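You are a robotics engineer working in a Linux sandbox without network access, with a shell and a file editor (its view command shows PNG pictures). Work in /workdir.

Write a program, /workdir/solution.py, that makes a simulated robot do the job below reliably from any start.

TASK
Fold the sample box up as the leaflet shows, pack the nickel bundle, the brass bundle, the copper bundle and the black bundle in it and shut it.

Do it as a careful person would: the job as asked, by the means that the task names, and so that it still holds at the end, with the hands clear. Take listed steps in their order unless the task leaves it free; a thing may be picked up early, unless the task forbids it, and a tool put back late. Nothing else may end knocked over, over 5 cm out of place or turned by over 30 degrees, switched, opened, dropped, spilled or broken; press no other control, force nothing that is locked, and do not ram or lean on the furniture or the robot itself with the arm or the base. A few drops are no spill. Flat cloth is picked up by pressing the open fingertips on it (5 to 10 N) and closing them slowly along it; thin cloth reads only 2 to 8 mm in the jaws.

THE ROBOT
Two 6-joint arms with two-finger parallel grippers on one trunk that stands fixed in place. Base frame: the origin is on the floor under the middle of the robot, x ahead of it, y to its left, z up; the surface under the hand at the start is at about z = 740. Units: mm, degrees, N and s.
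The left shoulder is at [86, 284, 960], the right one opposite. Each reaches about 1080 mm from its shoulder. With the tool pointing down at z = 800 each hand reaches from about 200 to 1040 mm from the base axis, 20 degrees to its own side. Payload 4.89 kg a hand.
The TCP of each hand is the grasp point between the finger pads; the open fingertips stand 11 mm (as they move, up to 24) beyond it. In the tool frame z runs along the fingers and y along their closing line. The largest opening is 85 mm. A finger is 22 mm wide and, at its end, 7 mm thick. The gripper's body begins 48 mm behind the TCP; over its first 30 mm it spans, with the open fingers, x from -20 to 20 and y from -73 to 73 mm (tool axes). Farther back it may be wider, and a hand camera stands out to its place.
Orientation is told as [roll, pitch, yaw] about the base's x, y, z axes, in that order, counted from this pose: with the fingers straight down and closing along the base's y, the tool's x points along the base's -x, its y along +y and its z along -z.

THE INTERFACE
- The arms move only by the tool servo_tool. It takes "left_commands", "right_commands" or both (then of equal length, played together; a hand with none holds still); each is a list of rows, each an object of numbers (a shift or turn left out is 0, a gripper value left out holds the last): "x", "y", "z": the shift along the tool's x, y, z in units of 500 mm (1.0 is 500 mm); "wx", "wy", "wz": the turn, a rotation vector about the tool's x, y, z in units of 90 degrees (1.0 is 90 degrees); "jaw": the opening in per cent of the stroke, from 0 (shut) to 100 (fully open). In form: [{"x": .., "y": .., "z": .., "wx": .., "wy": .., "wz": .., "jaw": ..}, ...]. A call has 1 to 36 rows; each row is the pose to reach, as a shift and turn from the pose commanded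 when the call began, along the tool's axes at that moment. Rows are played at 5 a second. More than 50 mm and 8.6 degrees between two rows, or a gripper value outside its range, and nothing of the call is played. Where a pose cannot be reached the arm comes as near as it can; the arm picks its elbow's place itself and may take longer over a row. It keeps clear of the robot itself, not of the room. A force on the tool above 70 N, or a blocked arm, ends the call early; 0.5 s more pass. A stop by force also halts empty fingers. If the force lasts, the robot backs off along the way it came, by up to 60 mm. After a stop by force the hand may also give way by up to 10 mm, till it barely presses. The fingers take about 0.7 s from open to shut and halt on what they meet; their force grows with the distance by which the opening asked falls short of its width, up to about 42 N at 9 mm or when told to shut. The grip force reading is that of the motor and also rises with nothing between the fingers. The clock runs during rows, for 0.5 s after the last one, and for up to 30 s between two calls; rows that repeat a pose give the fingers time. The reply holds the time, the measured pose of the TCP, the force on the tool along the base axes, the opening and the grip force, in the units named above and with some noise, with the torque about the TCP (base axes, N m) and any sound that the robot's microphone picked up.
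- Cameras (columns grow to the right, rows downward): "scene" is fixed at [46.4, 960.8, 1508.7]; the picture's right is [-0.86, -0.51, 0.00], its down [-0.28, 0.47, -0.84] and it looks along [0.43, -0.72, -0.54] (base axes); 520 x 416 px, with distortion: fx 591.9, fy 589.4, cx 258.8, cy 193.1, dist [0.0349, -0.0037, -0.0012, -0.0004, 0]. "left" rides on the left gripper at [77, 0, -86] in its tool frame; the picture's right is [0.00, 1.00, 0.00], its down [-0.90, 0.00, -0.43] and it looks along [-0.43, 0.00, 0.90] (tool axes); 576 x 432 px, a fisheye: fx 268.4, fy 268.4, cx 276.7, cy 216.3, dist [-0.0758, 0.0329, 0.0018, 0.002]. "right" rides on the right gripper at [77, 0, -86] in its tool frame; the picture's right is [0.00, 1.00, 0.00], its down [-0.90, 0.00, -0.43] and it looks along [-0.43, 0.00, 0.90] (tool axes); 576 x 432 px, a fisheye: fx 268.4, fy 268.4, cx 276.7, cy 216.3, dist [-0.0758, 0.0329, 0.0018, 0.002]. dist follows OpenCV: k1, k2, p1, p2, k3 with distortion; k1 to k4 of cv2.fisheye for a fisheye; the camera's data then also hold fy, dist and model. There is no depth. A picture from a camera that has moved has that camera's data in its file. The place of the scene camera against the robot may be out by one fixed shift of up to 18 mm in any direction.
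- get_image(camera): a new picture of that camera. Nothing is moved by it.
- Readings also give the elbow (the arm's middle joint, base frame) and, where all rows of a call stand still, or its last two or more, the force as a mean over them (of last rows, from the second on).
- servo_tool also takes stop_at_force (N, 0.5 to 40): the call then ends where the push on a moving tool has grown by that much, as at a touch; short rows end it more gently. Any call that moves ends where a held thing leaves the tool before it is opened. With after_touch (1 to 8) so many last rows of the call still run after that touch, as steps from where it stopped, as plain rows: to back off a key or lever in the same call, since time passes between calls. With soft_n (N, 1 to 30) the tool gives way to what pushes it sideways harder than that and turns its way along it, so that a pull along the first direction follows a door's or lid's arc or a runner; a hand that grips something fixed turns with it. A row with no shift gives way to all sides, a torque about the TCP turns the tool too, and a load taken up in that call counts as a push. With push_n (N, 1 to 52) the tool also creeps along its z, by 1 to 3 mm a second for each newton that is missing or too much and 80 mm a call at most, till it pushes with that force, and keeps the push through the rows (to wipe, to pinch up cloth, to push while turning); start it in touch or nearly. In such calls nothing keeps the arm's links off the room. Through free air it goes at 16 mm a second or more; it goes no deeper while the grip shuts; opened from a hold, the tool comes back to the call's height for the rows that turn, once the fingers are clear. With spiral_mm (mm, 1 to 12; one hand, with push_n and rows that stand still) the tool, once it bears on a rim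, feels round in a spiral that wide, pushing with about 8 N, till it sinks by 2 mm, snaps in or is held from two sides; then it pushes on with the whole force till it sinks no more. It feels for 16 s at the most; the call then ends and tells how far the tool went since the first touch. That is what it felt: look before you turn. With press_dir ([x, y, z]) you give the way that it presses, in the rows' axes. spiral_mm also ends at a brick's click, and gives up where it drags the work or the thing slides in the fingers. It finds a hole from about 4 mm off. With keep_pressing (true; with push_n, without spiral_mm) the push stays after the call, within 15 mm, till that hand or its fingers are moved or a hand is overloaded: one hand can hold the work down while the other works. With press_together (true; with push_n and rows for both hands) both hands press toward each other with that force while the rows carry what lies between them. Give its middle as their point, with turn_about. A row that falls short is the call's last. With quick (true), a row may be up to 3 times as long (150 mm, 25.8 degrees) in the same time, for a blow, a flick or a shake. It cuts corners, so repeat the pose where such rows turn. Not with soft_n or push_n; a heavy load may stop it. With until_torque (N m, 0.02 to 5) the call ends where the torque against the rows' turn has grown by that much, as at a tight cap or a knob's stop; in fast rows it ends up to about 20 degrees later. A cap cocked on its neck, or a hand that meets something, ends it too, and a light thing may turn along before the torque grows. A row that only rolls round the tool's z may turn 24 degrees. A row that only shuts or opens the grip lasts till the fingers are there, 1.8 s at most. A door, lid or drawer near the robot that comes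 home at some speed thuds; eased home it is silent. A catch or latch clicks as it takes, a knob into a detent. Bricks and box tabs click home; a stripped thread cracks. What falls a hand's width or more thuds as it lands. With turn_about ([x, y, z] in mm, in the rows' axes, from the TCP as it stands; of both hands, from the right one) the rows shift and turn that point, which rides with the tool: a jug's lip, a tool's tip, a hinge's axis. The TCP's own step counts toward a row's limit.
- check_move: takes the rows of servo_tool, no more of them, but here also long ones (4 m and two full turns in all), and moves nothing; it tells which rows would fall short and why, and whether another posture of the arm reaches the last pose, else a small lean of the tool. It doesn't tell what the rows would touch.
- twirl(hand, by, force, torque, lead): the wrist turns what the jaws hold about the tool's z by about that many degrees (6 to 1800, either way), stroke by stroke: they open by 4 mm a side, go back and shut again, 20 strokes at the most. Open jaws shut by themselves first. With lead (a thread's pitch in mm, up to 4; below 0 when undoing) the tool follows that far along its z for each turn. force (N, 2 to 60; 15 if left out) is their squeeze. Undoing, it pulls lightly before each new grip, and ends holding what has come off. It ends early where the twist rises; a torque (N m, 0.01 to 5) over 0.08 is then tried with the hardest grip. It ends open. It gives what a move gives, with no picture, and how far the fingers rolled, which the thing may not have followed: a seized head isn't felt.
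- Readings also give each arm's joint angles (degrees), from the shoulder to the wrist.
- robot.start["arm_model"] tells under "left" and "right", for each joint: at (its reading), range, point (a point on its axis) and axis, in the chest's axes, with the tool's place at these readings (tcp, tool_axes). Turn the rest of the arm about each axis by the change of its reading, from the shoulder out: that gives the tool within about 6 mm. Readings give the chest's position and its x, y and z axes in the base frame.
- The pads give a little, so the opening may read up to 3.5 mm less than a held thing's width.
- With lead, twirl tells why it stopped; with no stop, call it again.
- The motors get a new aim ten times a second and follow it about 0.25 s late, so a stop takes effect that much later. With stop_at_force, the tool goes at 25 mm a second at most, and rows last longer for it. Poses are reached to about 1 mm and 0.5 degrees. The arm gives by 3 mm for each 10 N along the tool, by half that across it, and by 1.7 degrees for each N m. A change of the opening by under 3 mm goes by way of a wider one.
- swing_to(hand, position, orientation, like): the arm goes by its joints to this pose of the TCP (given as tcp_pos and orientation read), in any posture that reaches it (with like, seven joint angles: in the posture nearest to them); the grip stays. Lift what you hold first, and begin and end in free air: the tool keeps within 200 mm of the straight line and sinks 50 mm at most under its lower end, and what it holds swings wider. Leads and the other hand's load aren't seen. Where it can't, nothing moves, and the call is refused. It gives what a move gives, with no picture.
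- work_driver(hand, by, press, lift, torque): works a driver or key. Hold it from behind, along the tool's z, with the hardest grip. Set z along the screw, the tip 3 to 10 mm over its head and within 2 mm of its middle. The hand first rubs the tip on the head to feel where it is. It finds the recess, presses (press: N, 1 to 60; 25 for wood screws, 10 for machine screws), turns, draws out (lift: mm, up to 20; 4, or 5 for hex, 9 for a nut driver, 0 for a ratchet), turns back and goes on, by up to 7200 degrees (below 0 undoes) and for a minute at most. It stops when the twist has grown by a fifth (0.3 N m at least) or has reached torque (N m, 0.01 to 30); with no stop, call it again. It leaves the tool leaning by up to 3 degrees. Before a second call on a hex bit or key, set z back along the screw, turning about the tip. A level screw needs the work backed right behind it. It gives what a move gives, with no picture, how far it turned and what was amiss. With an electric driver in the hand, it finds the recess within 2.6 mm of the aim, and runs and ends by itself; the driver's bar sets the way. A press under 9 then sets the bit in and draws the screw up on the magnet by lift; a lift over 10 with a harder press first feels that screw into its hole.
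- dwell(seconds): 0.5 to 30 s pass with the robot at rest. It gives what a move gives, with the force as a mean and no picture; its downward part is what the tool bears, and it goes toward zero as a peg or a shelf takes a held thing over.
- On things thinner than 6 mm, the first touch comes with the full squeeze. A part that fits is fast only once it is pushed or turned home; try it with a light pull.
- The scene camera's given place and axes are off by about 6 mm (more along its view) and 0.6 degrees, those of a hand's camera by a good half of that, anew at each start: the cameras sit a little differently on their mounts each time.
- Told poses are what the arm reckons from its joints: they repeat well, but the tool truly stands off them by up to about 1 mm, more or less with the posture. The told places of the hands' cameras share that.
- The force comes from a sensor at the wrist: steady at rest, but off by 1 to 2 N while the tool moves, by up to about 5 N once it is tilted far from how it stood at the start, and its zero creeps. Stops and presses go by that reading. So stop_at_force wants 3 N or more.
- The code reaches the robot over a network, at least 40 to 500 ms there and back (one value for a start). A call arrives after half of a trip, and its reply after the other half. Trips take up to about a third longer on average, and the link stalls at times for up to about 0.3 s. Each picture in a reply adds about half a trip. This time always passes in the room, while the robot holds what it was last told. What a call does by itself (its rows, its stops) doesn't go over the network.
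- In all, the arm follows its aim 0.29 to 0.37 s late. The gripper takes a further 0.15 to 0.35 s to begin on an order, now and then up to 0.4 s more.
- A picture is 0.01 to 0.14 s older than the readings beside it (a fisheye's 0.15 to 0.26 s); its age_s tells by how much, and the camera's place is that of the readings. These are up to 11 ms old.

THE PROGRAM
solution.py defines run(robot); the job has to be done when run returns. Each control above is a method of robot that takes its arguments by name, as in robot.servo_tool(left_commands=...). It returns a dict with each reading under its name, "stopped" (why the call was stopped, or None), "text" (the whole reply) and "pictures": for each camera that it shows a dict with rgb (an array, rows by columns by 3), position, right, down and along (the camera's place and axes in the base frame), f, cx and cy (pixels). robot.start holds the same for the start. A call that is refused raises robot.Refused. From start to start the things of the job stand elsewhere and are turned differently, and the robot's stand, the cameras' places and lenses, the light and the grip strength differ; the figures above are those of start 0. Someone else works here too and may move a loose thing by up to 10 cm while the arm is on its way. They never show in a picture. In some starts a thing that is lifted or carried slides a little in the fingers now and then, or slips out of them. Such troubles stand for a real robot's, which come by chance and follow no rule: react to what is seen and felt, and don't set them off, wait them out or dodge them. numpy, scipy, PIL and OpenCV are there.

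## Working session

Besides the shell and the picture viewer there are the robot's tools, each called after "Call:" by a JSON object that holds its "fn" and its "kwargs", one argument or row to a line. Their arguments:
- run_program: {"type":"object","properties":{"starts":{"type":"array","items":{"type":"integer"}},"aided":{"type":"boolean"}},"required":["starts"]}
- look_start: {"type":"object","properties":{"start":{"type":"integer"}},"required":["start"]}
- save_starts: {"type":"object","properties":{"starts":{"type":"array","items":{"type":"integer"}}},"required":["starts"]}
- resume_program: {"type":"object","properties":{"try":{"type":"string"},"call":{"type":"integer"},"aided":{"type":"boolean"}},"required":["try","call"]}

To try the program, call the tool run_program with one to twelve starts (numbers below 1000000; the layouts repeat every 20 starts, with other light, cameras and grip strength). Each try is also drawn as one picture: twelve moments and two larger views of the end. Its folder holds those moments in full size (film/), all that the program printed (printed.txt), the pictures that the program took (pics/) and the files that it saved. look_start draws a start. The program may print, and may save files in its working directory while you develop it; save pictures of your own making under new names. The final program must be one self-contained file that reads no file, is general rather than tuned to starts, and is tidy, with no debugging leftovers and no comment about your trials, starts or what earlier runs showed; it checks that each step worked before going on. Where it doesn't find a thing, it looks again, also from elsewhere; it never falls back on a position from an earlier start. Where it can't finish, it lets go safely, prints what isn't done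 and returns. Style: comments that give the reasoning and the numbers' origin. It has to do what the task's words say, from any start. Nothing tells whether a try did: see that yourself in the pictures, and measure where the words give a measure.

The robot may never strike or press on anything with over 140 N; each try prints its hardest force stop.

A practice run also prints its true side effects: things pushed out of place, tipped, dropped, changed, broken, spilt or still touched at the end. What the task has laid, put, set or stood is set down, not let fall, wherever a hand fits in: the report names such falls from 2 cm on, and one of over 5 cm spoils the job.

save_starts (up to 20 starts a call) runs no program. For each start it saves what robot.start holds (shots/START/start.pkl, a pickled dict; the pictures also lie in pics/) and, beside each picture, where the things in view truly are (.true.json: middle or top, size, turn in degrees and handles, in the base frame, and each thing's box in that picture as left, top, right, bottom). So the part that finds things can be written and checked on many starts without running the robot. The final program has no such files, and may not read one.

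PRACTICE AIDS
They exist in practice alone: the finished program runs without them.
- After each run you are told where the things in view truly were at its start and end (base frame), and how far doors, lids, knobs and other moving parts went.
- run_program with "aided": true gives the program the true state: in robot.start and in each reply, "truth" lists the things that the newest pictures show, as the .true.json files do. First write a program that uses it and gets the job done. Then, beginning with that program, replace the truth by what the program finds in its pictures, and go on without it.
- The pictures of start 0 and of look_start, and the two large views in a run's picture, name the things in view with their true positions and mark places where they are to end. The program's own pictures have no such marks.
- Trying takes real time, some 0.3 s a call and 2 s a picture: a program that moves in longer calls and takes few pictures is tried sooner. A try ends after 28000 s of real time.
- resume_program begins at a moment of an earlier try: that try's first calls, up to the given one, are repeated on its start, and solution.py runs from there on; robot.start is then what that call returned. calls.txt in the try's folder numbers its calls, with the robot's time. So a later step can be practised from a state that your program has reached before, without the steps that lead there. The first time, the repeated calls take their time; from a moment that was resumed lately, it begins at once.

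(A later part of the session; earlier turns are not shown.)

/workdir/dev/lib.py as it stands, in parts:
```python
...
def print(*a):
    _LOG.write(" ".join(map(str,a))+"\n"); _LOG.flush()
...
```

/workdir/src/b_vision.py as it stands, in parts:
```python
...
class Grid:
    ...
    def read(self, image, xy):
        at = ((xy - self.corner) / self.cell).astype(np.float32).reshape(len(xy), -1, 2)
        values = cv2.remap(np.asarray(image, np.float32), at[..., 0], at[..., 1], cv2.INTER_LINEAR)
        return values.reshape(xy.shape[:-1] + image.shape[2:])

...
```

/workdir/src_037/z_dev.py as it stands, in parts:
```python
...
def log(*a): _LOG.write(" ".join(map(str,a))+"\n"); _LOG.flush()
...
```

```bash
cd /workdir && W=170 ./P 039/76 19 100; W=170 ./P 039/70 19 100
```

```text
== step 19 call 309 shut the lid  [708s/1355]
#310 711s inspect:862  F(-85.4,-10.6,144.1) F(0,1,1) |  
#311 711s inspect:863 LOOK |  
  fit 0.86 [409.5  94.7 263.3] 
#312 716s shut_lid:1380  F(0.3,-135.6,65.1) F(-0,1,1) R(-44.7,235.4,83.8) F(5,-4,0) j75.6 |  
#313 722s shut_lid:1381  R(-44.7,40.8,90.4) F(5,-2,1) j75.6 |  
#314 725s shut_lid:1382  R(-44.7,41.3,44.7) F(4,-1,2) j75.9 |  
#315 727s shut_lid:1384  F(0.4,-101.2,55.5) F(0,-0,1) |  
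#316 730s shut_lid:1390  F(-0.3,-67.4,47.4) F(0,-6,4) R(-44.7,42.7,48.6) F(6,1,5) j75.9 |  
#317 732s shut_lid:1391  R(-44.8,41.0,41.3) F(6,1,9) j76.4 |  
#318 735s shut_lid:1392  F(0.4,-130.9,95.2) F(1,1,1) |  
#319 738s shut_lid:1393  R(-45.0,40.9,36.3) F(8,7,34) j79.7 |  
#320 747s shut_lid:1394 dwell |  
#321 749s shut_lid:1395  R(-44.9,39.7,40.1) F(2,0,3) j75.9 |  
#322 751s shut_lid:1396  R(-44.6,39.5,160.2) F(3,-2,0) j75.6 |  
#323 755s stand_back:926  F(-0.1,-279.7,219.4) F(1,1,1) |  
#324 757s inspect:862  R(-86.8,189.0,145.1) F(2,-3,0) j35.1 |  
#325 757s inspect:863 LOOK |  
  fit 0.11 [423.7  91.9 262.7] 
  fit 0.58 [423.8  -3.5 264.3] 
  bend lid 89.0 true None
== step 20 call 325 take the hands away  [757s/1454]
== step 19 call 310 shut the lid  [766s/1360]
#311 769s inspect:862  F(-86.9,-10.5,143.9) F(1,-0,-0) |  
#312 769s inspect:863 LOOK |  
  fit 0.83 [450.5 200.6 256.1] 
#313 774s shut_lid:1380  F(-0.6,-136.5,66.2) F(0,-1,-1) R(-44.2,233.1,85.9) F(-2,-2,0) j75.1 |  
#314 781s shut_lid:1381  R(-43.6,40.8,90.4) F(-2,-2,1) j75.7 |  
#315 784s shut_lid:1382  R(-43.8,42.5,46.8) F(-1,2,4) j79.2 |  
#316 786s shut_lid:1384  F(0.0,-101.1,56.2) F(0,-1,0) |  
#317 789s shut_lid:1390  F(-0.1,-77.2,47.5) F(1,-2,-1) R(-43.6,42.7,47.4) F(-2,-1,0) j75.7 |  STOP row 9 (right hand): the held thing left the tool
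#318 791s shut_lid:1390  F(0.0,-69.1,46.5) F(1,-10,-1) R(-44.9,42.9,53.2) F(2,2,12) j78.3 |  
#319 794s shut_lid:1391  R(-45.4,39.7,54.2) F(2,0,29) j82.4 |  
#320 795s shut_lid:1392  F(0.6,-81.1,45.8) F(1,-4,-1) |  STOP row 4 (right hand): the held thing left the tool
#321 798s shut_lid:1392  F(-0.0,-129.6,96.5) F(1,-1,-0) |  
#322 801s shut_lid:1393  R(-45.2,37.9,31.8) F(-1,-3,2) j76.0 |  
#323 810s shut_lid:1394 dwell |  
#324 812s shut_lid:1395  R(-45.1,38.7,51.1) F(-2,-2,-0) j75.7 |  
#325 814s shut_lid:1396  R(-44.4,43.0,170.9) F(-2,-2,0) j75.7 |  
#326 818s stand_back:926  F(-0.4,-278.8,219.7) F(0,-0,-0) |  
#327 821s inspect:862  R(-85.9,192.2,151.0) F(-0,-0,-1) |  
#328 821s inspect:863 LOOK |  
  fit 0.37 [444.9 190.2 257.9] 
  fit 0.38 [445.1 190.2 257.9] 
#329 824s inspect:862  R(-36.9,229.1,204.2) F(-1,-1,-1) |  
#330 824s inspect:863 LOOK |  
  fit 0.39 [446.8 190.  257.7] 
  fit 0.37 [437.9 267.9 258.1] 
!! HITCH the box is not to be seen
#331 826s withdraw:938  F(-0.2,-278.8,219.9) F(0,-1,-1) |  
#332 827s withdraw:938  R(-36.7,229.3,204.1) F(-0,-0,-1) |  
#333 830s overview:791  F(-25.2,-6.2,401.5) F(1,-1,-1) R(-121.7,382.9,401.0) F(-0,-1,-1) |  
#334 830s overview:792 LOOK |  
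#335 830s overview:792 LOOK |  
  fit 0.66 [447.9 202.3 258.1] 
  fit 0.65 [448.4 200.7 258. ] 
  bundles  brass [470.8 194.8  80. ]
#336 839s park:785  F(131.9,-297.5,266.0) F(0,-0,0) R(-81.1,720.9,268.0) F(-1,-1,-0) |  
#337 842s inspect:862  F(-86.1,-10.3,145.0) F(1,-0,-0) |  
#338 842s inspect:863 LOOK |  
  fit 0.68 [448.8 203.7 258.1] 
  fit 0.68 [448.8 203.7 258.1] 
#339 848s shut_lid:1380  F(0.1,-136.6,66.7) F(-0,-1,-1) R(-44.9,234.2,83.8) F(-2,-3,1) j75.1 |  
#340 854s shut_lid:1381  R(-45.1,42.4,91.4) F(-3,1,5) j76.0 |  
#341 857s shut_lid:1382  R(-46.5,45.7,74.6) F(1,12,54) j85.5 |  
#342 859s shut_lid:1384  F(-0.3,-101.3,56.7) F(1,-1,-1) |  
#343 862s shut_lid:1390  F(-0.5,-68.1,47.7) F(-0,-7,1) R(-45.7,42.8,48.5) F(-3,1,4) j76.3 |  
#344 864s shut_lid:1391  R(-45.3,40.7,39.7) F(-2,0,5) j76.0 |  
#345 867s shut_lid:1392  F(0.1,-131.3,96.5) F(0,-0,-0) |  
#346 870s shut_lid:1393  R(-44.6,40.7,22.3) F(-1,-2,6) j76.8 |  
#347 879s shut_lid:1394 dwell |  
#348 881s shut_lid:1395  R(-45.1,39.9,39.6) F(-1,-1,0) j75.1 |  
#349 883s shut_lid:1396  R(-44.9,40.1,159.7) F(-1,-3,-0) j75.1 |  
#350 887s stand_back:926  F(0.4,-280.5,220.5) F(0,-1,-1) |  
#351 889s inspect:862  R(-86.4,189.8,145.3) F(-0,-1,-1) |  
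#352 889s inspect:863 LOOK |  
  fit 0.84 [447.8 212.7 262.7] 
  bend lid 90.0 true None
== step 20 call 352 take the hands away  [889s/1557]
```

```bash
cd /workdir && ls runs/039_start70 runs/039_start70/film; ./M @039/70 -6 -5 -4 -3 -2 -1; cp pics/t.png pics/a70.png; ./M @039/76 -2 -1; cp pics/t.png pics/a76.png
```

```text
runs/039_start70:
calls.txt
film
film.png
log.txt
meta.pkl
pics
printed.txt
solution.py
state.pkl

runs/039_start70/film:
00_0s.png
01_49s.png
02_76s.png
03_114s.png
04_167s.png
05_210s.png
06_297s.png
07_369s.png
08_509s.png
09_700s.png
10_781s.png
11_895s.png
378_right.png 381_right.png 385_left.png 386_right.png 389_left.png 404_right.png 358_left.png 373_right.png 
```

View /workdir/pics/a70.png

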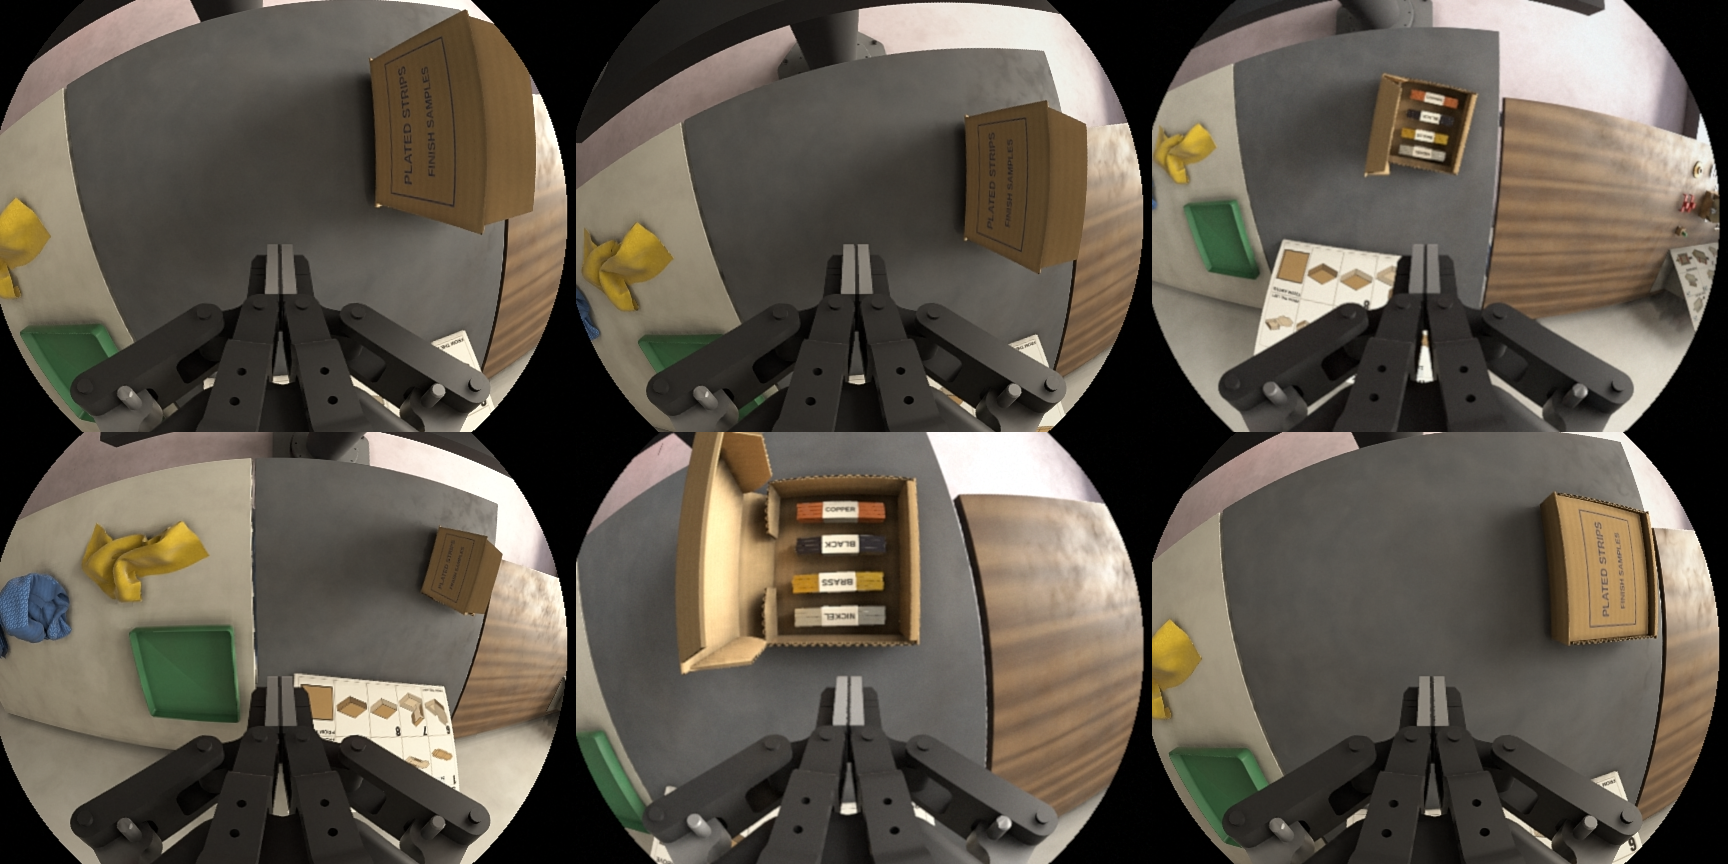

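View /workdir/pics/a76.png

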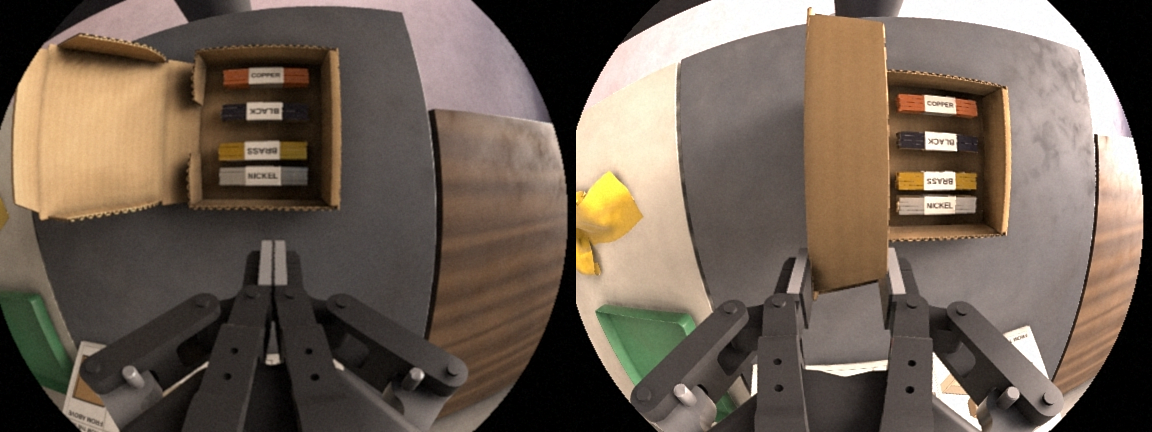

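```bash
cd /workdir && ./mk -r 039/76 19; W=170 ./P 038/76 19 100 2>/dev/null | head -5; ls runs | tail -26 | tr '\n' ' '
```

```text
/workdir/runs/039_start76
call 309
037_start36 037_start39 038_start40 038_start41 038_start42 038_start43 038_start44 038_start45 038_start46 038_start47 038_start54 038_start55 038_start56 038_start57 039_start60 039_start61 039_start63 039_start68 039_start69 039_start70 039_start71 039_start72 039_start73 039_start76 039_start78 039_start79 
```

Call:
{"fn": "resume_program", "kwargs": {
  "try": "runs/039_start76",
  "call": 309,
  "aided": true
}}

```text
start 76: the program ran to its end; ended at 759 s after 17 calls; force stops 0; side effects: none; picture: runs/040_start76/film.png
truly, at the start (base frame, mm): sample box middle [411.0, 92.0, 741.0], turned 160.0 degrees; nickel bundle middle [607.0, 133.0, 749.0], turned 121.0 degrees; sample box inside top [410.0, 91.0, 743.0], turned 160.0 degrees; brass bundle middle [584.0, -4.0, 749.0], turned -162.0 degrees; copper bundle middle [596.0, -103.0, 749.0], turned 77.0 degrees; black bundle middle [565.0, -206.0, 749.0], turned -170.0 degrees; box leaflet middle [776.0, -54.0, 873.0], turned -91.0 degrees; sample box left lid wing middle [431.0, -106.0, 741.0], turned to 0.0 degrees (shut 90.0, open 0.0); sample box left back ear middle [471.0, -26.0, 741.0], turned to 0.0 degrees (shut 90.0, open 0.0); green tray middle [710.0, -460.0, 755.0], turned -90.0 degrees; sample box left front ear middle [535.0, 145.0, 741.0], turned to -0.0 degrees (shut 90.0, open 0.0); sample box lid flap middle [321.0, -149.0, 741.0], turned to 0.0 degrees (shut 90.0, open 0.0); sample box lid middle [350.0, -73.0, 741.0], turned to 0.0 degrees (shut 90.0, open 0.0); sample box inner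 wall middle [460.0, 224.0, 741.0], turned to 0.0 degrees (shut 90.0, open 0.0); sample box wall top middle [451.0, 201.0, 741.0], turned to -0.0 degrees (shut 90.0, open 0.0); sample box left side middle [503.0, 58.0, 741.0], turned to 0.0 degrees (shut 90.0, open 0.0)
truly, at the end (base frame, mm): sample box middle [406.0, 98.0, 741.0], turned 175.0 degrees; nickel bundle middle [456.0, 94.0, 752.0], turned -5.0 degrees; sample box inside top [406.0, 96.0, 743.0], turned 175.0 degrees; brass bundle middle [431.0, 96.0, 752.0], turned 176.0 degrees; copper bundle middle [353.0, 105.0, 752.0], turned -4.0 degrees; black bundle middle [392.0, 100.0, 752.0], turned 175.0 degrees; yellow cloth middle [432.0, -542.0, 756.0], its own corners [[447.0, -382.0, 741.0], [426.0, -466.0, 741.0], [335.0, -656.0, 741.0], [509.0, -548.0, 741.0]], 36% lying open; sample box wall top middle [412.0, 164.0, 785.0], turned to 79.8 degrees (shut 90.0, open 0.0); green tray middle [710.0, -460.0, 755.0], turned -90.0 degrees; sample box right front ear middle [363.0, 168.0, 763.0], turned to 89.5 degrees (shut 90.0, open 0.0); sample box front wall middle [412.0, 167.0, 763.0], turned to 89.4 degrees (shut 90.0, open 0.0); sample box inner wall middle [412.0, 160.0, 764.0], turned to 99.1 degrees (shut 90.0, open 0.0)
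truly, parts that move: sample box left lid wing turns from 90 (shut) to 0 (open) degrees: 0 at the start, 0 to 162.1 on the way, 90.3 at the end; sample box left back ear turns from 90 (shut) to 0 (open) degrees: 0 at the start, -2 to 152.2 on the way, 89.5 at the end; sample box left front ear turns from 90 (shut) to 0 (open) degrees: -0 at the start, -2.1 to 153.4 on the way, 89.5 at the end; sample box lid flap turns from 90 (shut) to 0 (open) degrees: 0 at the start, 0 to 113.3 on the way, 87 at the end; sample box lid turns from 90 (shut) to 0 (open) degrees: 0 at the start, -0.2 to 93 on the way, 93 at the end; sample box inner wall turns from 90 (shut) to 0 (open) degrees: 0 at the start, 0 to 151.5 on the way, 99.1 at the end; sample box wall top turns from 90 (shut) to 0 (open) degrees: -0 at the start, -0 to 82.1 on the way, 79.8 at the end; sample box left side turns from 90 (shut) to 0 (open) degrees: 0 at the start, 0 to 135.3 on the way, 89.4 at the end
```

```bash
cd /workdir && W=190 ./P 040/76 19 100; for s in 40 41 42 43 44 45 46 47 54 55 56 57; do echo "-- $s"; W=190 ./P 038/$s 19 100 | grep -E 'shut_lid:13(8[2-9]|9[0-5])|STOP' | head -9; done
```

```text
== step 19 call 309 shut the lid  [0s/1081]
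#310 710s inspect:862  F(-85.9,-10.1,143.8) F(0,1,0) | FRW=89 WT=80 IW=99 BW=45 LID=10 FLAP=53 FS=88 FFE=90 FBE=88 FW=90 box=407,93,y173 nickel=457,87,752 brass=432,89,752 copper=354,101,752
#311 710s inspect:863 LOOK |  
  fit 0.84 [410.1  93.6 263.3] err(-3.0,-0.9,0.3)
#312 714s shut_lid:1380  F(0.4,-136.1,65.4) F(0,1,1) R(-45.1,235.4,83.7) F(6,-3,-0) j75.6 | NFE=90 NW=97 
#313 720s shut_lid:1381  R(-44.3,40.9,89.5) F(4,-2,2) j75.6 | BW=91 LID=39 FBE=90 
#314 724s shut_lid:1382  R(-44.6,42.6,44.5) F(3,1,5) j76.4 | LID=69 box=406,98,y175 nickel=456,94,752 brass=431,95,752 copper=353,105,752 black=392,100,752 
#315 726s shut_lid:1384  F(-0.1,-100.8,55.9) F(-1,1,0) | BW=90 LID=68 
#316 729s shut_lid:1390  F(-0.2,-67.9,47.0) F(1,-6,2) R(-44.4,42.3,47.6) F(5,-0,5) j75.6 | FRW=91 BW=89 LID=65 FLAP=98 FS=89 FFE=91 FBE=89 
#317 731s shut_lid:1391  R(-44.5,40.4,38.8) F(5,-0,6) j75.6 | FRW=90 BW=91 LID=74 FLAP=113 FBE=90 
#318 734s shut_lid:1392  F(0.3,-130.6,96.0) F(1,1,1) | FRW=89 BW=90 LID=75 FLAP=97 NBE=90 
#319 737s shut_lid:1393  R(-44.7,39.9,22.9) F(5,-1,10) j75.9 | LID=93 FFE=90 
#320 745s shut_lid:1394 dwell | BW=89 
#321 747s shut_lid:1395  R(-44.6,39.2,39.3) F(3,-2,1) j75.3 | FLAP=87 
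#322 749s shut_lid:1396  R(-44.1,39.0,159.2) F(3,-2,0) j75.3 |  
#323 753s stand_back:926  F(-0.2,-279.9,218.7) F(0,2,0) |  
#324 755s inspect:862  R(-85.7,189.7,144.7) F(1,-1,0) | NS=89 
#325 755s inspect:863 LOOK |  
  fit 0.93 [406.8  97.4 264.7] err(-0.9,0.5,-0.3)
  bend lid 90.0 true 93.0
== step 20 call 325 take the hands away  [755s/1180]
-- 40
#353 808s shut_lid:1382  F(0.5,-130.8,95.5) F(1,0,-0) | FRW=89 LID=76 FLAP=96 FFE=90 
#354 810s shut_lid:1383  R(-44.6,39.9,23.4) F(1,1,10) j77.2 | BW=89 LID=92 FLAP=88 FBE=89 
#355 819s shut_lid:1384 dwell | LID=94 FLAP=86 NBE=89 
#356 821s shut_lid:1385  R(-43.7,39.0,39.4) F(-0,1,2) j75.1 |  
#357 823s shut_lid:1386  R(-43.6,38.9,159.6) F(0,1,2) j75.1 | BW=88 NFE=90 
-- 41
-- 42
#317 758s shut_lid:1382  F(-0.2,-130.1,96.0) F(-1,-0,-1) | FRW=89 LID=77 FLAP=97 NBE=90 box=410,22,y172 copper=365,30,752 black=397,25,752 
#318 761s shut_lid:1383  R(-46.3,40.1,26.7) F(-2,4,18) j77.5 | FRW=90 WT=77 LID=92 box=410,23,y172 
#319 769s shut_lid:1384 dwell | brass=431,23,752 
#320 771s shut_lid:1385  R(-46.7,40.8,31.7) F(-2,0,7) j78.0 | BW=90 STOP row 4 (right hand): the held thing left the tool
#321 772s shut_lid:1385  R(-46.0,40.5,39.0) F(-4,2,4) j79.6 | BW=91 box=410,24,y172 nickel=467,18,752 
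#322 775s shut_lid:1386  R(-44.8,39.5,157.3) F(-2,-0,1) j75.7 | IW=102 BW=87 LID=96 FLAP=84 FBE=89 
-- 43
#353 859s shut_lid:1382  F(0.1,-129.8,95.9) F(0,-1,-0) | FRW=89 LID=76 FLAP=97 FS=88 
#354 862s shut_lid:1383  R(-44.6,39.8,22.9) F(1,1,7) j76.5 | WT=79 BW=90 LID=92 FLAP=88 FS=89 
#355 870s shut_lid:1384 dwell | BW=89 LID=93 FLAP=87 
#356 872s shut_lid:1385  R(-45.3,39.2,24.7) F(0,-0,-1) j75.1 |  STOP row 4 (left hand): the held thing left the tool
#357 873s shut_lid:1385  R(-45.2,39.4,38.8) F(0,-0,-1) j75.1 |  
#358 876s shut_lid:1386  R(-45.7,39.0,158.9) F(0,0,-0) j75.1 | IW=100 
-- 44
#315 707s shut_lid:1382  F(0.1,-129.9,96.3) F(1,1,0) | FLAP=97 
#316 709s shut_lid:1383  R(-43.9,41.3,22.7) F(-0,-0,11) j77.2 | FRW=90 WT=79 LID=92 FLAP=88 FS=89 
#317 718s shut_lid:1384 dwell | box=374,155,y172 
#318 720s shut_lid:1385  R(-43.6,40.4,37.6) F(-1,-1,-0) j75.6 | IW=100 BW=89 LID=93 
#319 722s shut_lid:1386  R(-43.5,40.3,157.5) F(-1,-2,-0) j75.6 | FLAP=87 
-- 45
#314 687s shut_lid:1382  F(1.0,-131.5,96.2) F(0,0,-0) | LID=78 FLAP=97 
#315 689s shut_lid:1383  R(-45.3,40.9,21.9) F(3,2,12) j77.2 | FRW=90 WT=78 BW=90 LID=93 FLAP=87 FS=89 
#316 698s shut_lid:1384 dwell | FS=90 
#317 700s shut_lid:1385  R(-44.4,39.9,38.0) F(1,1,1) j74.8 | LID=94 
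#318 701s shut_lid:1386  R(-44.1,40.0,158.3) F(1,1,1) j74.8 |  
-- 46
#316 766s shut_lid:1382  F(-0.6,-130.1,95.9) F(-0,2,-0) | BW=90 LID=76 FLAP=96 NBE=90 
#317 768s shut_lid:1383  R(-44.0,39.7,22.6) F(2,-0,9) j76.0 | LID=92 FS=89 
#318 777s shut_lid:1384 dwell | BW=89 LID=93 
#319 780s shut_lid:1385  R(-43.8,39.8,39.4) F(0,-2,-1) j74.9 | FLAP=87 
#320 781s shut_lid:1386  R(-43.8,39.6,159.6) F(0,-2,-2) j74.9 |  
-- 47
#281 631s shut_lid:1374  F(-0.5,-130.3,64.6) F(-0,1,-1) | LID=66 STOP row 3 (right hand): the held thing left the tool
#285 640s shut_lid:1382  F(0.0,-131.0,96.0) F(-0,1,-1) | FRW=89 LID=74 FLAP=97 NBE=90 
#286 643s shut_lid:1383  R(-44.3,40.0,22.8) F(-0,0,7) j76.3 | WT=79 IW=100 BW=90 LID=90 FS=89 
#287 652s shut_lid:1384 dwell | LID=92 
#288 654s shut_lid:1385  R(-44.3,40.4,40.2) F(-1,-0,-0) j75.3 |  
#289 655s shut_lid:1386  R(-44.0,40.6,160.4) F(-1,-0,-0) j75.3 | FLAP=88 NFE=90 
-- 54
#304 700s shut_lid:1382  F(-0.0,-130.7,96.3) F(-0,-0,-0) | BW=91 LID=77 FLAP=97 
#305 702s shut_lid:1383  R(-45.5,40.5,22.3) F(3,0,9) j76.9 | FRW=90 WT=78 BW=90 LID=92 FLAP=88 FS=89 
#306 711s shut_lid:1384 dwell |  
#307 713s shut_lid:1385  R(-45.5,40.1,37.9) F(1,-1,-1) j74.8 | IW=101 
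#308 715s shut_lid:1386  R(-45.5,40.0,158.1) F(2,-1,-1) j74.8 | FLAP=87 
-- 55
#295 638s shut_lid:1382  F(-0.4,-130.9,95.6) F(-0,0,0) | FRW=89 BW=90 LID=76 FLAP=97 
#296 640s shut_lid:1383  R(-46.1,39.7,22.5) F(1,0,6) j77.5 | LID=92 
#297 649s shut_lid:1384 dwell | BW=89 LID=93 
#298 650s shut_lid:1385  R(-45.7,39.6,39.3) F(-0,-0,-1) j75.7 |  
#299 652s shut_lid:1386  R(-45.6,40.3,159.6) F(1,-0,-1) j75.7 | FLAP=87 
-- 56
#317 849s shut_lid:1382  F(0.7,-130.8,95.9) F(-1,-0,0) | FRW=89 LID=77 FLAP=96 
#318 852s shut_lid:1383  R(-46.0,39.9,22.7) F(-0,2,7) j76.7 | FRW=90 BW=89 LID=93 FS=89 FBE=89 
#319 861s shut_lid:1384 dwell | BW=88 LID=94 
#320 863s shut_lid:1385  R(-45.7,39.5,38.8) F(-1,2,-2) j75.3 | NBE=89 
#321 865s shut_lid:1386  R(-45.7,39.8,159.5) F(-2,2,-2) j75.3 | FLAP=86 
-- 57
#310 690s shut_lid:1381  R(-43.7,39.9,41.3) F(-1,1,2) j74.0 | FRW=89 BW=86 LID=77 FLAP=106 FBE=89 box=323,-30,y-147 STOP row 6 (right hand): the held thing left the tool
#312 695s shut_lid:1382  F(0.9,-130.8,96.8) F(1,1,-1) | FLAP=91 NBE=89 
#313 698s shut_lid:1383  R(-45.5,40.3,22.7) F(1,-2,10) j77.7 | BW=87 LID=94 FS=89 FBE=90 
#314 706s shut_lid:1384 dwell | LID=95 FS=90 box=323,-31,y-147 
#315 708s shut_lid:1385  R(-45.2,39.9,39.5) F(-0,-1,1) j75.1 |  
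#316 710s shut_lid:1386  R(-44.2,39.7,159.4) F(-1,-1,1) j75.1 | FLAP=85 
```

```bash
cd /workdir && grep -h STOP runs/039_start70/log.txt | head -3; python - <<'E'
import re,glob
for d in sorted(glob.glob('runs/03[789]_start*')):
    t=open(d+'/log.txt').read()
    if '== step 19' not in t: continue
    pre,s=t.split('== step 19')[:2]
    st={}
    for k,v in re.findall(r'(\w+)=([-\w,]+)',pre): st[k]=v
    L=[l for l in s.split('\n') if l.startswith('#') or l.startswith('  fit')]
    print('---',d[5:],{k:st.get(k) for k in('NS','FS','NW','FW','FLAP','box')},[l[2:] for l in L if 'fit' in l][0][-24:])
    for l in L[3:10]:
        if 'R(' in l and 'shut_lid' in l:
            m=re.search(r'(R\(.*?)\|(.*)',l); print('    ',m.group(1),' '.join(re.findall(r'(?:LID|FLAP|box|FW|NW)=\S+',m.group(2))),'STOP'*('STOP' in l))
E
```

```text
#144 375s latch_front_wall:1152  F(38.1,-54.9,28.2) F(-1,-1,-1) j33.6 |  STOP stopped in row 1 (left hand): the held thing left the tool; the commanded pose is now the measured one
#155 396s press_tabs_home:1184  R(-45.4,-64.2,52.2) F(-0,0,2) |  STOP stopped in row 6 (right hand): the force on the tool changed by as much as was asked; the commanded pose now l
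#259 651s lower:1346  F(-43.8,2.6,11.2) F(0,-1,-2) j17.1 |  STOP stopped in row 12 (left hand): the force on the tool changed by as much as was asked; the commanded pose now l
--- 037_start18 {'NS': '89', 'FS': '89', 'NW': '97', 'FW': '97', 'FLAP': '53', 'box': '347,34,y-176'} 3.8] err(-0.1,-1.2,-0.2)
     R(-28.6,234.2,84.9) F(1,-1,4) j74.9   
     R(-30.9,41.0,89.0) F(-1,0,4) j75.1  LID=39 
     R(-31.4,41.6,43.9) F(-0,1,4) j75.1  LID=69 box=347,35,y-176 
     R(-31.1,42.9,46.9) F(0,2,7) j75.7  LID=67 FLAP=95 
     R(-30.9,40.6,38.1) F(-2,2,8) j75.7  LID=77 FLAP=104 
--- 037_start29 {'NS': '88', 'FS': '88', 'NW': '96', 'FW': '96', 'FLAP': '54', 'box': '460,96,y-167'} 2.9] err(-1.5,-0.6,-0.1)
     R(-30.8,233.8,88.0) F(-1,-3,2) j75.7   
     R(-29.7,40.3,89.0) F(-2,-1,2) j75.7  LID=39 
     R(-29.6,41.1,43.6) F(-1,-2,3) j75.7  LID=70 
     R(-30.1,42.6,47.6) F(-1,0,6) j76.3  LID=67 FLAP=96 box=460,96,y-167 
     R(-30.1,40.2,38.8) F(-1,-0,5) j76.3  LID=75 FLAP=106 
--- 037_start31 {'NS': '89', 'FS': '88', 'NW': '97', 'FW': '96', 'FLAP': '53', 'box': '351,66,y178'} 7.8] err(-0.3,-0.4,-0.2)
     R(-29.7,234.0,84.7) F(6,-1,2) j75.2   
     R(-30.0,41.4,88.0) F(5,1,3) j75.7  LID=39 
     R(-30.1,42.0,42.8) F(4,-0,4) j75.7  LID=70 
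     R(-29.9,43.4,45.8) F(5,3,6) j76.4  LID=67 FLAP=97 
     R(-29.8,40.9,37.5) F(5,3,7) j76.4  LID=76 FLAP=106 
--- 037_start33 {'NS': '89', 'FS': '89', 'NW': '96', 'FW': '97', 'FLAP': '53', 'box': '447,-10,y166'} 56.5] err(-0.4,-1.6,0.5)
     R(-29.8,233.7,85.3) F(-1,2,4) j74.9   
     R(-29.7,40.8,89.9) F(-1,3,4) j75.3  LID=38 
     R(-29.8,42.4,45.9) F(-1,6,7) j78.8  LID=67 box=447,-5,y167 
     R(-29.7,42.9,46.3) F(-1,3,3) j74.9  LID=64 FLAP=91 STOP
     R(-29.4,42.1,47.5) F(-0,5,6) j75.7  LID=63 FLAP=98 
     R(-29.9,40.5,39.1) F(1,4,7) j75.7  LID=73 FLAP=112 
--- 037_start39 {'NS': '89', 'FS': '88', 'NW': '97', 'FW': '95', 'FLAP': '52', 'box': '494,85,y-176'} 74.4] err(-1.7,-1.2,0.4)
     R(-29.8,233.3,85.3) F(-1,0,1) j75.2   
     R(-29.2,40.2,88.7) F(-1,1,2) j75.2  LID=39 
     R(-29.5,41.8,44.9) F(1,4,4) j77.3  LID=68 box=492,91,y-174 
     R(-28.4,41.2,46.8) F(0,4,4) j75.6  LID=66 FLAP=100 
     R(-28.5,39.3,38.5) F(1,3,7) j75.6  LID=74 FLAP=114 
--- 038_start40 {'NS': '89', 'FS': '89', 'NW': '96', 'FW': '90', 'FLAP': '51', 'box': '466,-23,y-24'} 65.4] err(-0.5,1.3,-0.6)
     R(-44.5,234.1,83.5) F(1,1,4) j75.1 F(1.0,-136.0,65.8) F(1,-1,1)   
     R(-44.5,41.0,89.8) F(-0,2,4) j75.1  LID=38 
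     R(-44.3,41.2,44.4) F(0,1,5) j75.5  LID=69 
     R(-44.4,42.9,48.3) F(-1,4,7) j76.5 F(0.6,-67.8,46.6) F(2,-7,3)  LID=66 FLAP=94 
     R(-44.4,40.9,39.0) F(2,3,7) j76.2  LID=75 FLAP=108 
--- 038_start42 {'NS': '90', 'FS': '90', 'NW': '96', 'FW': '90', 'FLAP': '54', 'box': '410,19,y172'} 62.1] err(-1.5,-2.9,0.1)
     R(-45.5,233.1,85.0) F(-4,0,2) j75.1   
     R(-45.6,40.5,89.7) F(-4,2,2) j75.1  LID=39 
     R(-46.3,42.1,46.1) F(-4,4,5) j80.1  LID=69 box=410,21,y172 
     R(-46.2,43.2,49.0) F(-2,4,8) j79.3  LID=65 FLAP=98 
     R(-46.2,42.2,41.2) F(-4,8,11) j80.1  LID=75 FLAP=106 
--- 038_start43 {'NS': '89', 'FS': '88', 'NW': '97', 'FW': '90', 'FLAP': '52', 'box': '323,-23,y-21'} 8.3] err(-2.4,-1.0,-0.7)
     R(-44.3,235.0,83.7) F(0,-1,-1) j75.5 F(0.0,-134.8,66.2) F(0,-1,-0)   
     R(-45.1,41.1,89.4) F(0,1,0) j75.5  LID=38 
     R(-44.8,41.6,44.5) F(-0,-1,1) j75.5  LID=68 box=323,-24,y-21 
     R(-44.9,42.5,48.4) F(-1,2,4) j76.2 F(0.0,-66.2,46.5) F(1,-6,0)  LID=66 FLAP=96 
     R(-45.2,40.8,39.2) F(-0,2,3) j75.5  LID=75 FLAP=108 
--- 038_start44 {'NS': '89', 'FS': '88', 'NW': '96', 'FW': '90', 'FLAP': '51', 'box': '374,154,y172'} 1.7] err(-2.9,-0.7,-0.3)
     R(-44.3,234.8,84.7) F(-2,-2,0) j75.6   
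     R(-43.6,42.4,87.2) F(-3,-1,1) j75.6  LID=38 box=374,155,y172 
     R(-43.9,42.6,41.5) F(-1,-1,1) j75.6  LID=71 
     R(-44.0,43.9,45.6) F(-1,1,4) j76.4  LID=68 FLAP=96 box=374,154,y172 
     R(-44.1,42.1,36.6) F(-1,0,4) j76.4  LID=78 FLAP=106 
--- 038_start45 {'NS': '89', 'FS': '88', 'NW': '97', 'FW': '90', 'FLAP': '52', 'box': '358,18,y-173'} 77. ] err(-2.2,1.0,-0.0)
     R(-44.8,233.8,84.6) F(2,1,3) j74.8   
     R(-44.7,40.7,88.2) F(2,2,4) j75.1  LID=38 
     R(-45.0,42.2,43.2) F(1,2,4) j75.1  LID=70 
     R(-45.0,43.2,46.2) F(1,3,6) j75.5  LID=67 FLAP=99 
     R(-44.8,40.9,37.9) F(2,3,7) j76.2  LID=76 FLAP=110 
--- 038_start46 {'NS': '89', 'FS': '88', 'NW': '97', 'FW': '90', 'FLAP': '54', 'box': '375,15,y180'} 0. ] err(-2.8,-2.6,-0.0)
     R(-44.5,234.0,84.0) F(0,-3,-3) j74.9   
     R(-44.3,41.2,89.3) F(-0,-1,-2) j74.9  LID=39 
     R(-44.1,42.5,44.8) F(1,3,3) j77.1  LID=69 FLAP=53 box=373,20,y-178 
     R(-44.0,42.2,47.9) F(0,1,2) j75.5  LID=64 FLAP=98 
     R(-43.7,40.5,38.9) F(1,1,4) j75.2  LID=74 FLAP=112 
--- 038_start47 {'NS': '88', 'FS': '88', 'NW': '96', 'FW': '90', 'FLAP': '52', 'box': '470,38,y-173'} 6.9] err(-3.3,-1.1,-0.1)
     R(-44.5,235.0,84.1) F(-0,0,-0) j75.3   
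     R(-44.6,41.1,90.2) F(-1,1,1) j75.3  LID=38 
     R(-44.8,43.3,46.3) F(-1,3,4) j78.1  LID=67 FLAP=51 box=469,41,y-172 
     R(-44.5,44.0,48.4) F(-1,3,5) j76.3  LID=64 FLAP=91 
     R(-44.4,41.6,39.2) F(-2,2,4) j76.0  LID=73 FLAP=107 
--- 038_start54 {'NS': '89', 'FS': '88', 'NW': '98', 'FW': '90', 'FLAP': '51', 'box': '416,64,y176'} 266.8] err(-2.3,0.7,0.8)
     R(-44.8,234.0,84.9) F(1,-2,-1) j74.8   
     R(-45.6,41.9,88.6) F(1,-0,1) j75.2  LID=38 
     R(-45.5,42.3,42.3) F(3,-1,1) j75.2  LID=70 
     R(-45.5,43.3,46.4) F(1,1,4) j76.0  LID=67 FLAP=94 
     R(-45.4,41.9,37.5) F(1,2,5) j76.0  LID=76 FLAP=106 
--- 038_start55 {'NS': '89', 'FS': '89', 'NW': '96', 'FW': '91', 'FLAP': '52', 'box': '382,29,y174'} 64.4] err(-1.8,-1.1,0.4)
     R(-46.2,234.1,86.4) F(-0,-0,-1) j75.7   
     R(-46.5,40.8,90.0) F(-0,1,-1) j75.7  LID=39 
     R(-46.3,43.3,46.0) F(-0,-2,1) j82.8  LID=65 box=382,32,y175 
     R(-46.4,43.3,47.2) F(-1,2,3) j76.4  LID=65 FLAP=97 
     R(-46.0,40.8,38.2) F(1,2,3) j76.4  LID=75 FLAP=110 
--- 038_start56 {'NS': '89', 'FS': '88', 'NW': '96', 'FW': '90', 'FLAP': '54', 'box': '403,92,y173'} 63.4] err(-1.5,-1.6,0.4)
     R(-43.7,233.2,86.3) F(-2,3,-1) j75.6   
     R(-45.9,41.0,89.5) F(-2,3,-0) j75.6  LID=39 
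     R(-46.0,41.6,44.5) F(-2,3,0) j75.9  LID=69 box=402,96,y174 
     R(-45.5,42.9,47.1) F(-0,4,2) j75.9  LID=66 FLAP=97 box=403,96,y174 
     R(-45.7,40.9,38.7) F(-2,3,4) j75.9  LID=75 FLAP=108 
--- 038_start57 {'NS': '89', 'FS': '88', 'NW': '95', 'FW': '90', 'FLAP': '53', 'box': '327,-33,y-149'} 01.4] err(-1.6,-1.5,0.4)
     R(-44.6,233.0,85.2) F(-1,-1,2) j74.7   
     R(-44.1,39.9,89.3) F(-1,0,2) j75.1  LID=40 
     R(-44.2,41.8,45.2) F(-1,3,5) j77.7  LID=69 box=323,-31,y-148 
     R(-44.1,42.9,47.7) F(1,4,6) j77.3  LID=65 FLAP=104 
     R(-43.7,39.9,41.3) F(-1,1,2) j74.0  LID=77 FLAP=106 box=323,-30,y-147 STOP
     R(-44.8,40.4,37.8) F(2,-1,6) j76.2  LID=81 FLAP=104 
--- 039_start61 {'NS': None, 'FS': None, 'NW': None, 'FW': None, 'FLAP': None, 'box': None}  [ 474.7 -108.    82.5] 
     R(-44.3,235.2,83.3) F(4,5,-3) j74.9 F(1.7,-135.2,66.3) F(1,1,0)   
     R(-45.5,40.4,89.1) F(3,5,-2) j75.2   
     R(-45.6,42.3,44.9) F(4,7,2) j76.4   
     R(-45.5,42.4,47.3) F(2,6,1) j75.6 F(-1.2,-67.5,47.3) F(-0,-4,0)   
     R(-45.7,40.5,38.6) F(3,4,3) j76.0   
--- 039_start63 {'NS': None, 'FS': None, 'NW': None, 'FW': None, 'FLAP': None, 'box': None} .86 [327.6 -22.4  69. ] 
     R(-44.1,233.2,85.6) F(0,0,1) j75.1 F(0.2,-136.7,65.5) F(-0,2,-0)   
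     R(-44.9,41.0,89.5) F(-1,1,1) j75.1   
     R(-44.8,41.3,43.3) F(0,1,2) j75.1   
     R(-44.7,42.0,47.8) F(1,3,6) j76.3 F(-0.1,-67.8,46.4) F(1,-4,0)   
     R(-45.1,40.9,38.3) F(0,2,5) j76.1   
--- 039_start68 {'NS': None, 'FS': None, 'NW': None, 'FW': None, 'FLAP': None, 'box': None} .84 [429.2 143.  260.6] 
     R(-45.2,234.2,84.7) F(-2,-0,-1) j75.6   
     R(-45.7,41.7,88.8) F(-1,1,-1) j75.6   
     R(-45.5,41.5,42.9) F(-1,-0,0) j75.9   
     R(-45.5,42.7,46.7) F(-2,2,4) j76.4   
     R(-45.7,40.5,37.9) F(-0,2,3) j76.4   
--- 039_start69 {'NS': None, 'FS': None, 'NW': None, 'FW': None, 'FLAP': None, 'box': None} .88 [460.1  96.4 283.1] 
     R(-45.2,232.2,85.9) F(0,-1,0) j74.9   
     R(-45.4,41.3,89.1) F(-1,0,0) j75.2   
     R(-45.2,42.1,43.1) F(0,0,1) j75.2   
     R(-45.3,43.0,47.3) F(1,3,4) j75.9   
     R(-45.1,41.0,38.0) F(-0,2,4) j75.9   
--- 039_start70 {'NS': None, 'FS': None, 'NW': None, 'FW': None, 'FLAP': None, 'box': None} .83 [450.5 200.6 256.1] 
     R(-44.2,233.1,85.9) F(-2,-2,0) j75.1   
     R(-43.6,40.8,90.4) F(-2,-2,1) j75.7   
     R(-43.8,42.5,46.8) F(-1,2,4) j79.2   
     R(-43.6,42.7,47.4) F(-2,-1,0) j75.7   STOP
     R(-44.9,42.9,53.2) F(2,2,12) j78.3   
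     R(-45.4,39.7,54.2) F(2,0,29) j82.4   
--- 039_start71 {'NS': None, 'FS': None, 'NW': None, 'FW': None, 'FLAP': None, 'box': None} .88 [353.9  68.8 268.7] 
     R(-44.5,233.9,84.2) F(-2,-2,2) j75.6   
     R(-44.8,41.4,88.0) F(-2,-1,1) j75.6   
     R(-44.8,42.1,42.5) F(-2,-1,2) j75.6   
     R(-44.5,42.9,46.0) F(-1,2,4) j76.4   
     R(-44.5,41.4,36.9) F(1,1,5) j76.0   
--- 039_start72 {'NS': None, 'FS': None, 'NW': None, 'FW': None, 'FLAP': None, 'box': None} .87 [430.6 -30.4 264.9] 
     R(-44.3,234.0,84.9) F(0,-0,-1) j75.5   
     R(-44.0,41.4,88.4) F(-1,2,0) j75.5   
     R(-44.2,41.6,42.8) F(-0,-1,1) j75.1   
     R(-44.1,42.6,45.8) F(0,2,3) j75.1   
     R(-44.2,40.7,37.8) F(-0,2,5) j75.5   
--- 039_start73 {'NS': None, 'FS': None, 'NW': None, 'FW': None, 'FLAP': None, 'box': None} .87 [454.5  -3.  257.3] 
     R(-45.0,234.0,85.0) F(-2,1,0) j75.7   
     R(-45.5,41.8,88.5) F(-2,2,1) j75.7   
     R(-45.2,42.1,42.8) F(-1,1,1) j75.7   
     R(-45.1,43.8,46.5) F(-1,4,5) j76.0   
     R(-45.8,41.7,37.3) F(-3,3,4) j76.0   
--- 039_start76 {'NS': None, 'FS': None, 'NW': None, 'FW': None, 'FLAP': None, 'box': None} .86 [409.5  94.7 263.3] 
     R(-44.7,235.4,83.8) F(5,-4,0) j75.6   
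     R(-44.7,40.8,90.4) F(5,-2,1) j75.6   
     R(-44.7,41.3,44.7) F(4,-1,2) j75.9   
     R(-44.7,42.7,48.6) F(6,1,5) j75.9   
     R(-44.8,41.0,41.3) F(6,1,9) j76.4   
--- 039_start78 {'NS': None, 'FS': None, 'NW': None, 'FW': None, 'FLAP': None, 'box': None} .84 [362.   34.9 273.9] 
     R(-43.0,233.9,85.6) F(3,-0,-2) j75.2   
     R(-44.5,40.6,88.8) F(2,2,-0) j75.6   
     R(-44.9,42.0,44.9) F(1,4,3) j77.1   
     R(-44.5,42.3,47.5) F(2,2,2) j75.2   
     R(-44.4,39.9,38.6) F(1,3,5) j75.2   
--- 039_start79 {'NS': None, 'FS': None, 'NW': None, 'FW': None, 'FLAP': None, 'box': None} .85 [496.2  85.6 272.2] 
     R(-46.2,235.4,84.9) F(-1,1,-0) j75.2   
     R(-44.3,41.3,88.6) F(-1,2,1) j75.6   
     R(-45.0,41.7,42.6) F(-1,1,1) j74.8   
     R(-44.9,42.6,46.6) F(1,3,4) j75.2   
     R(-45.0,41.1,38.4) F(-2,3,4) j75.2   
```

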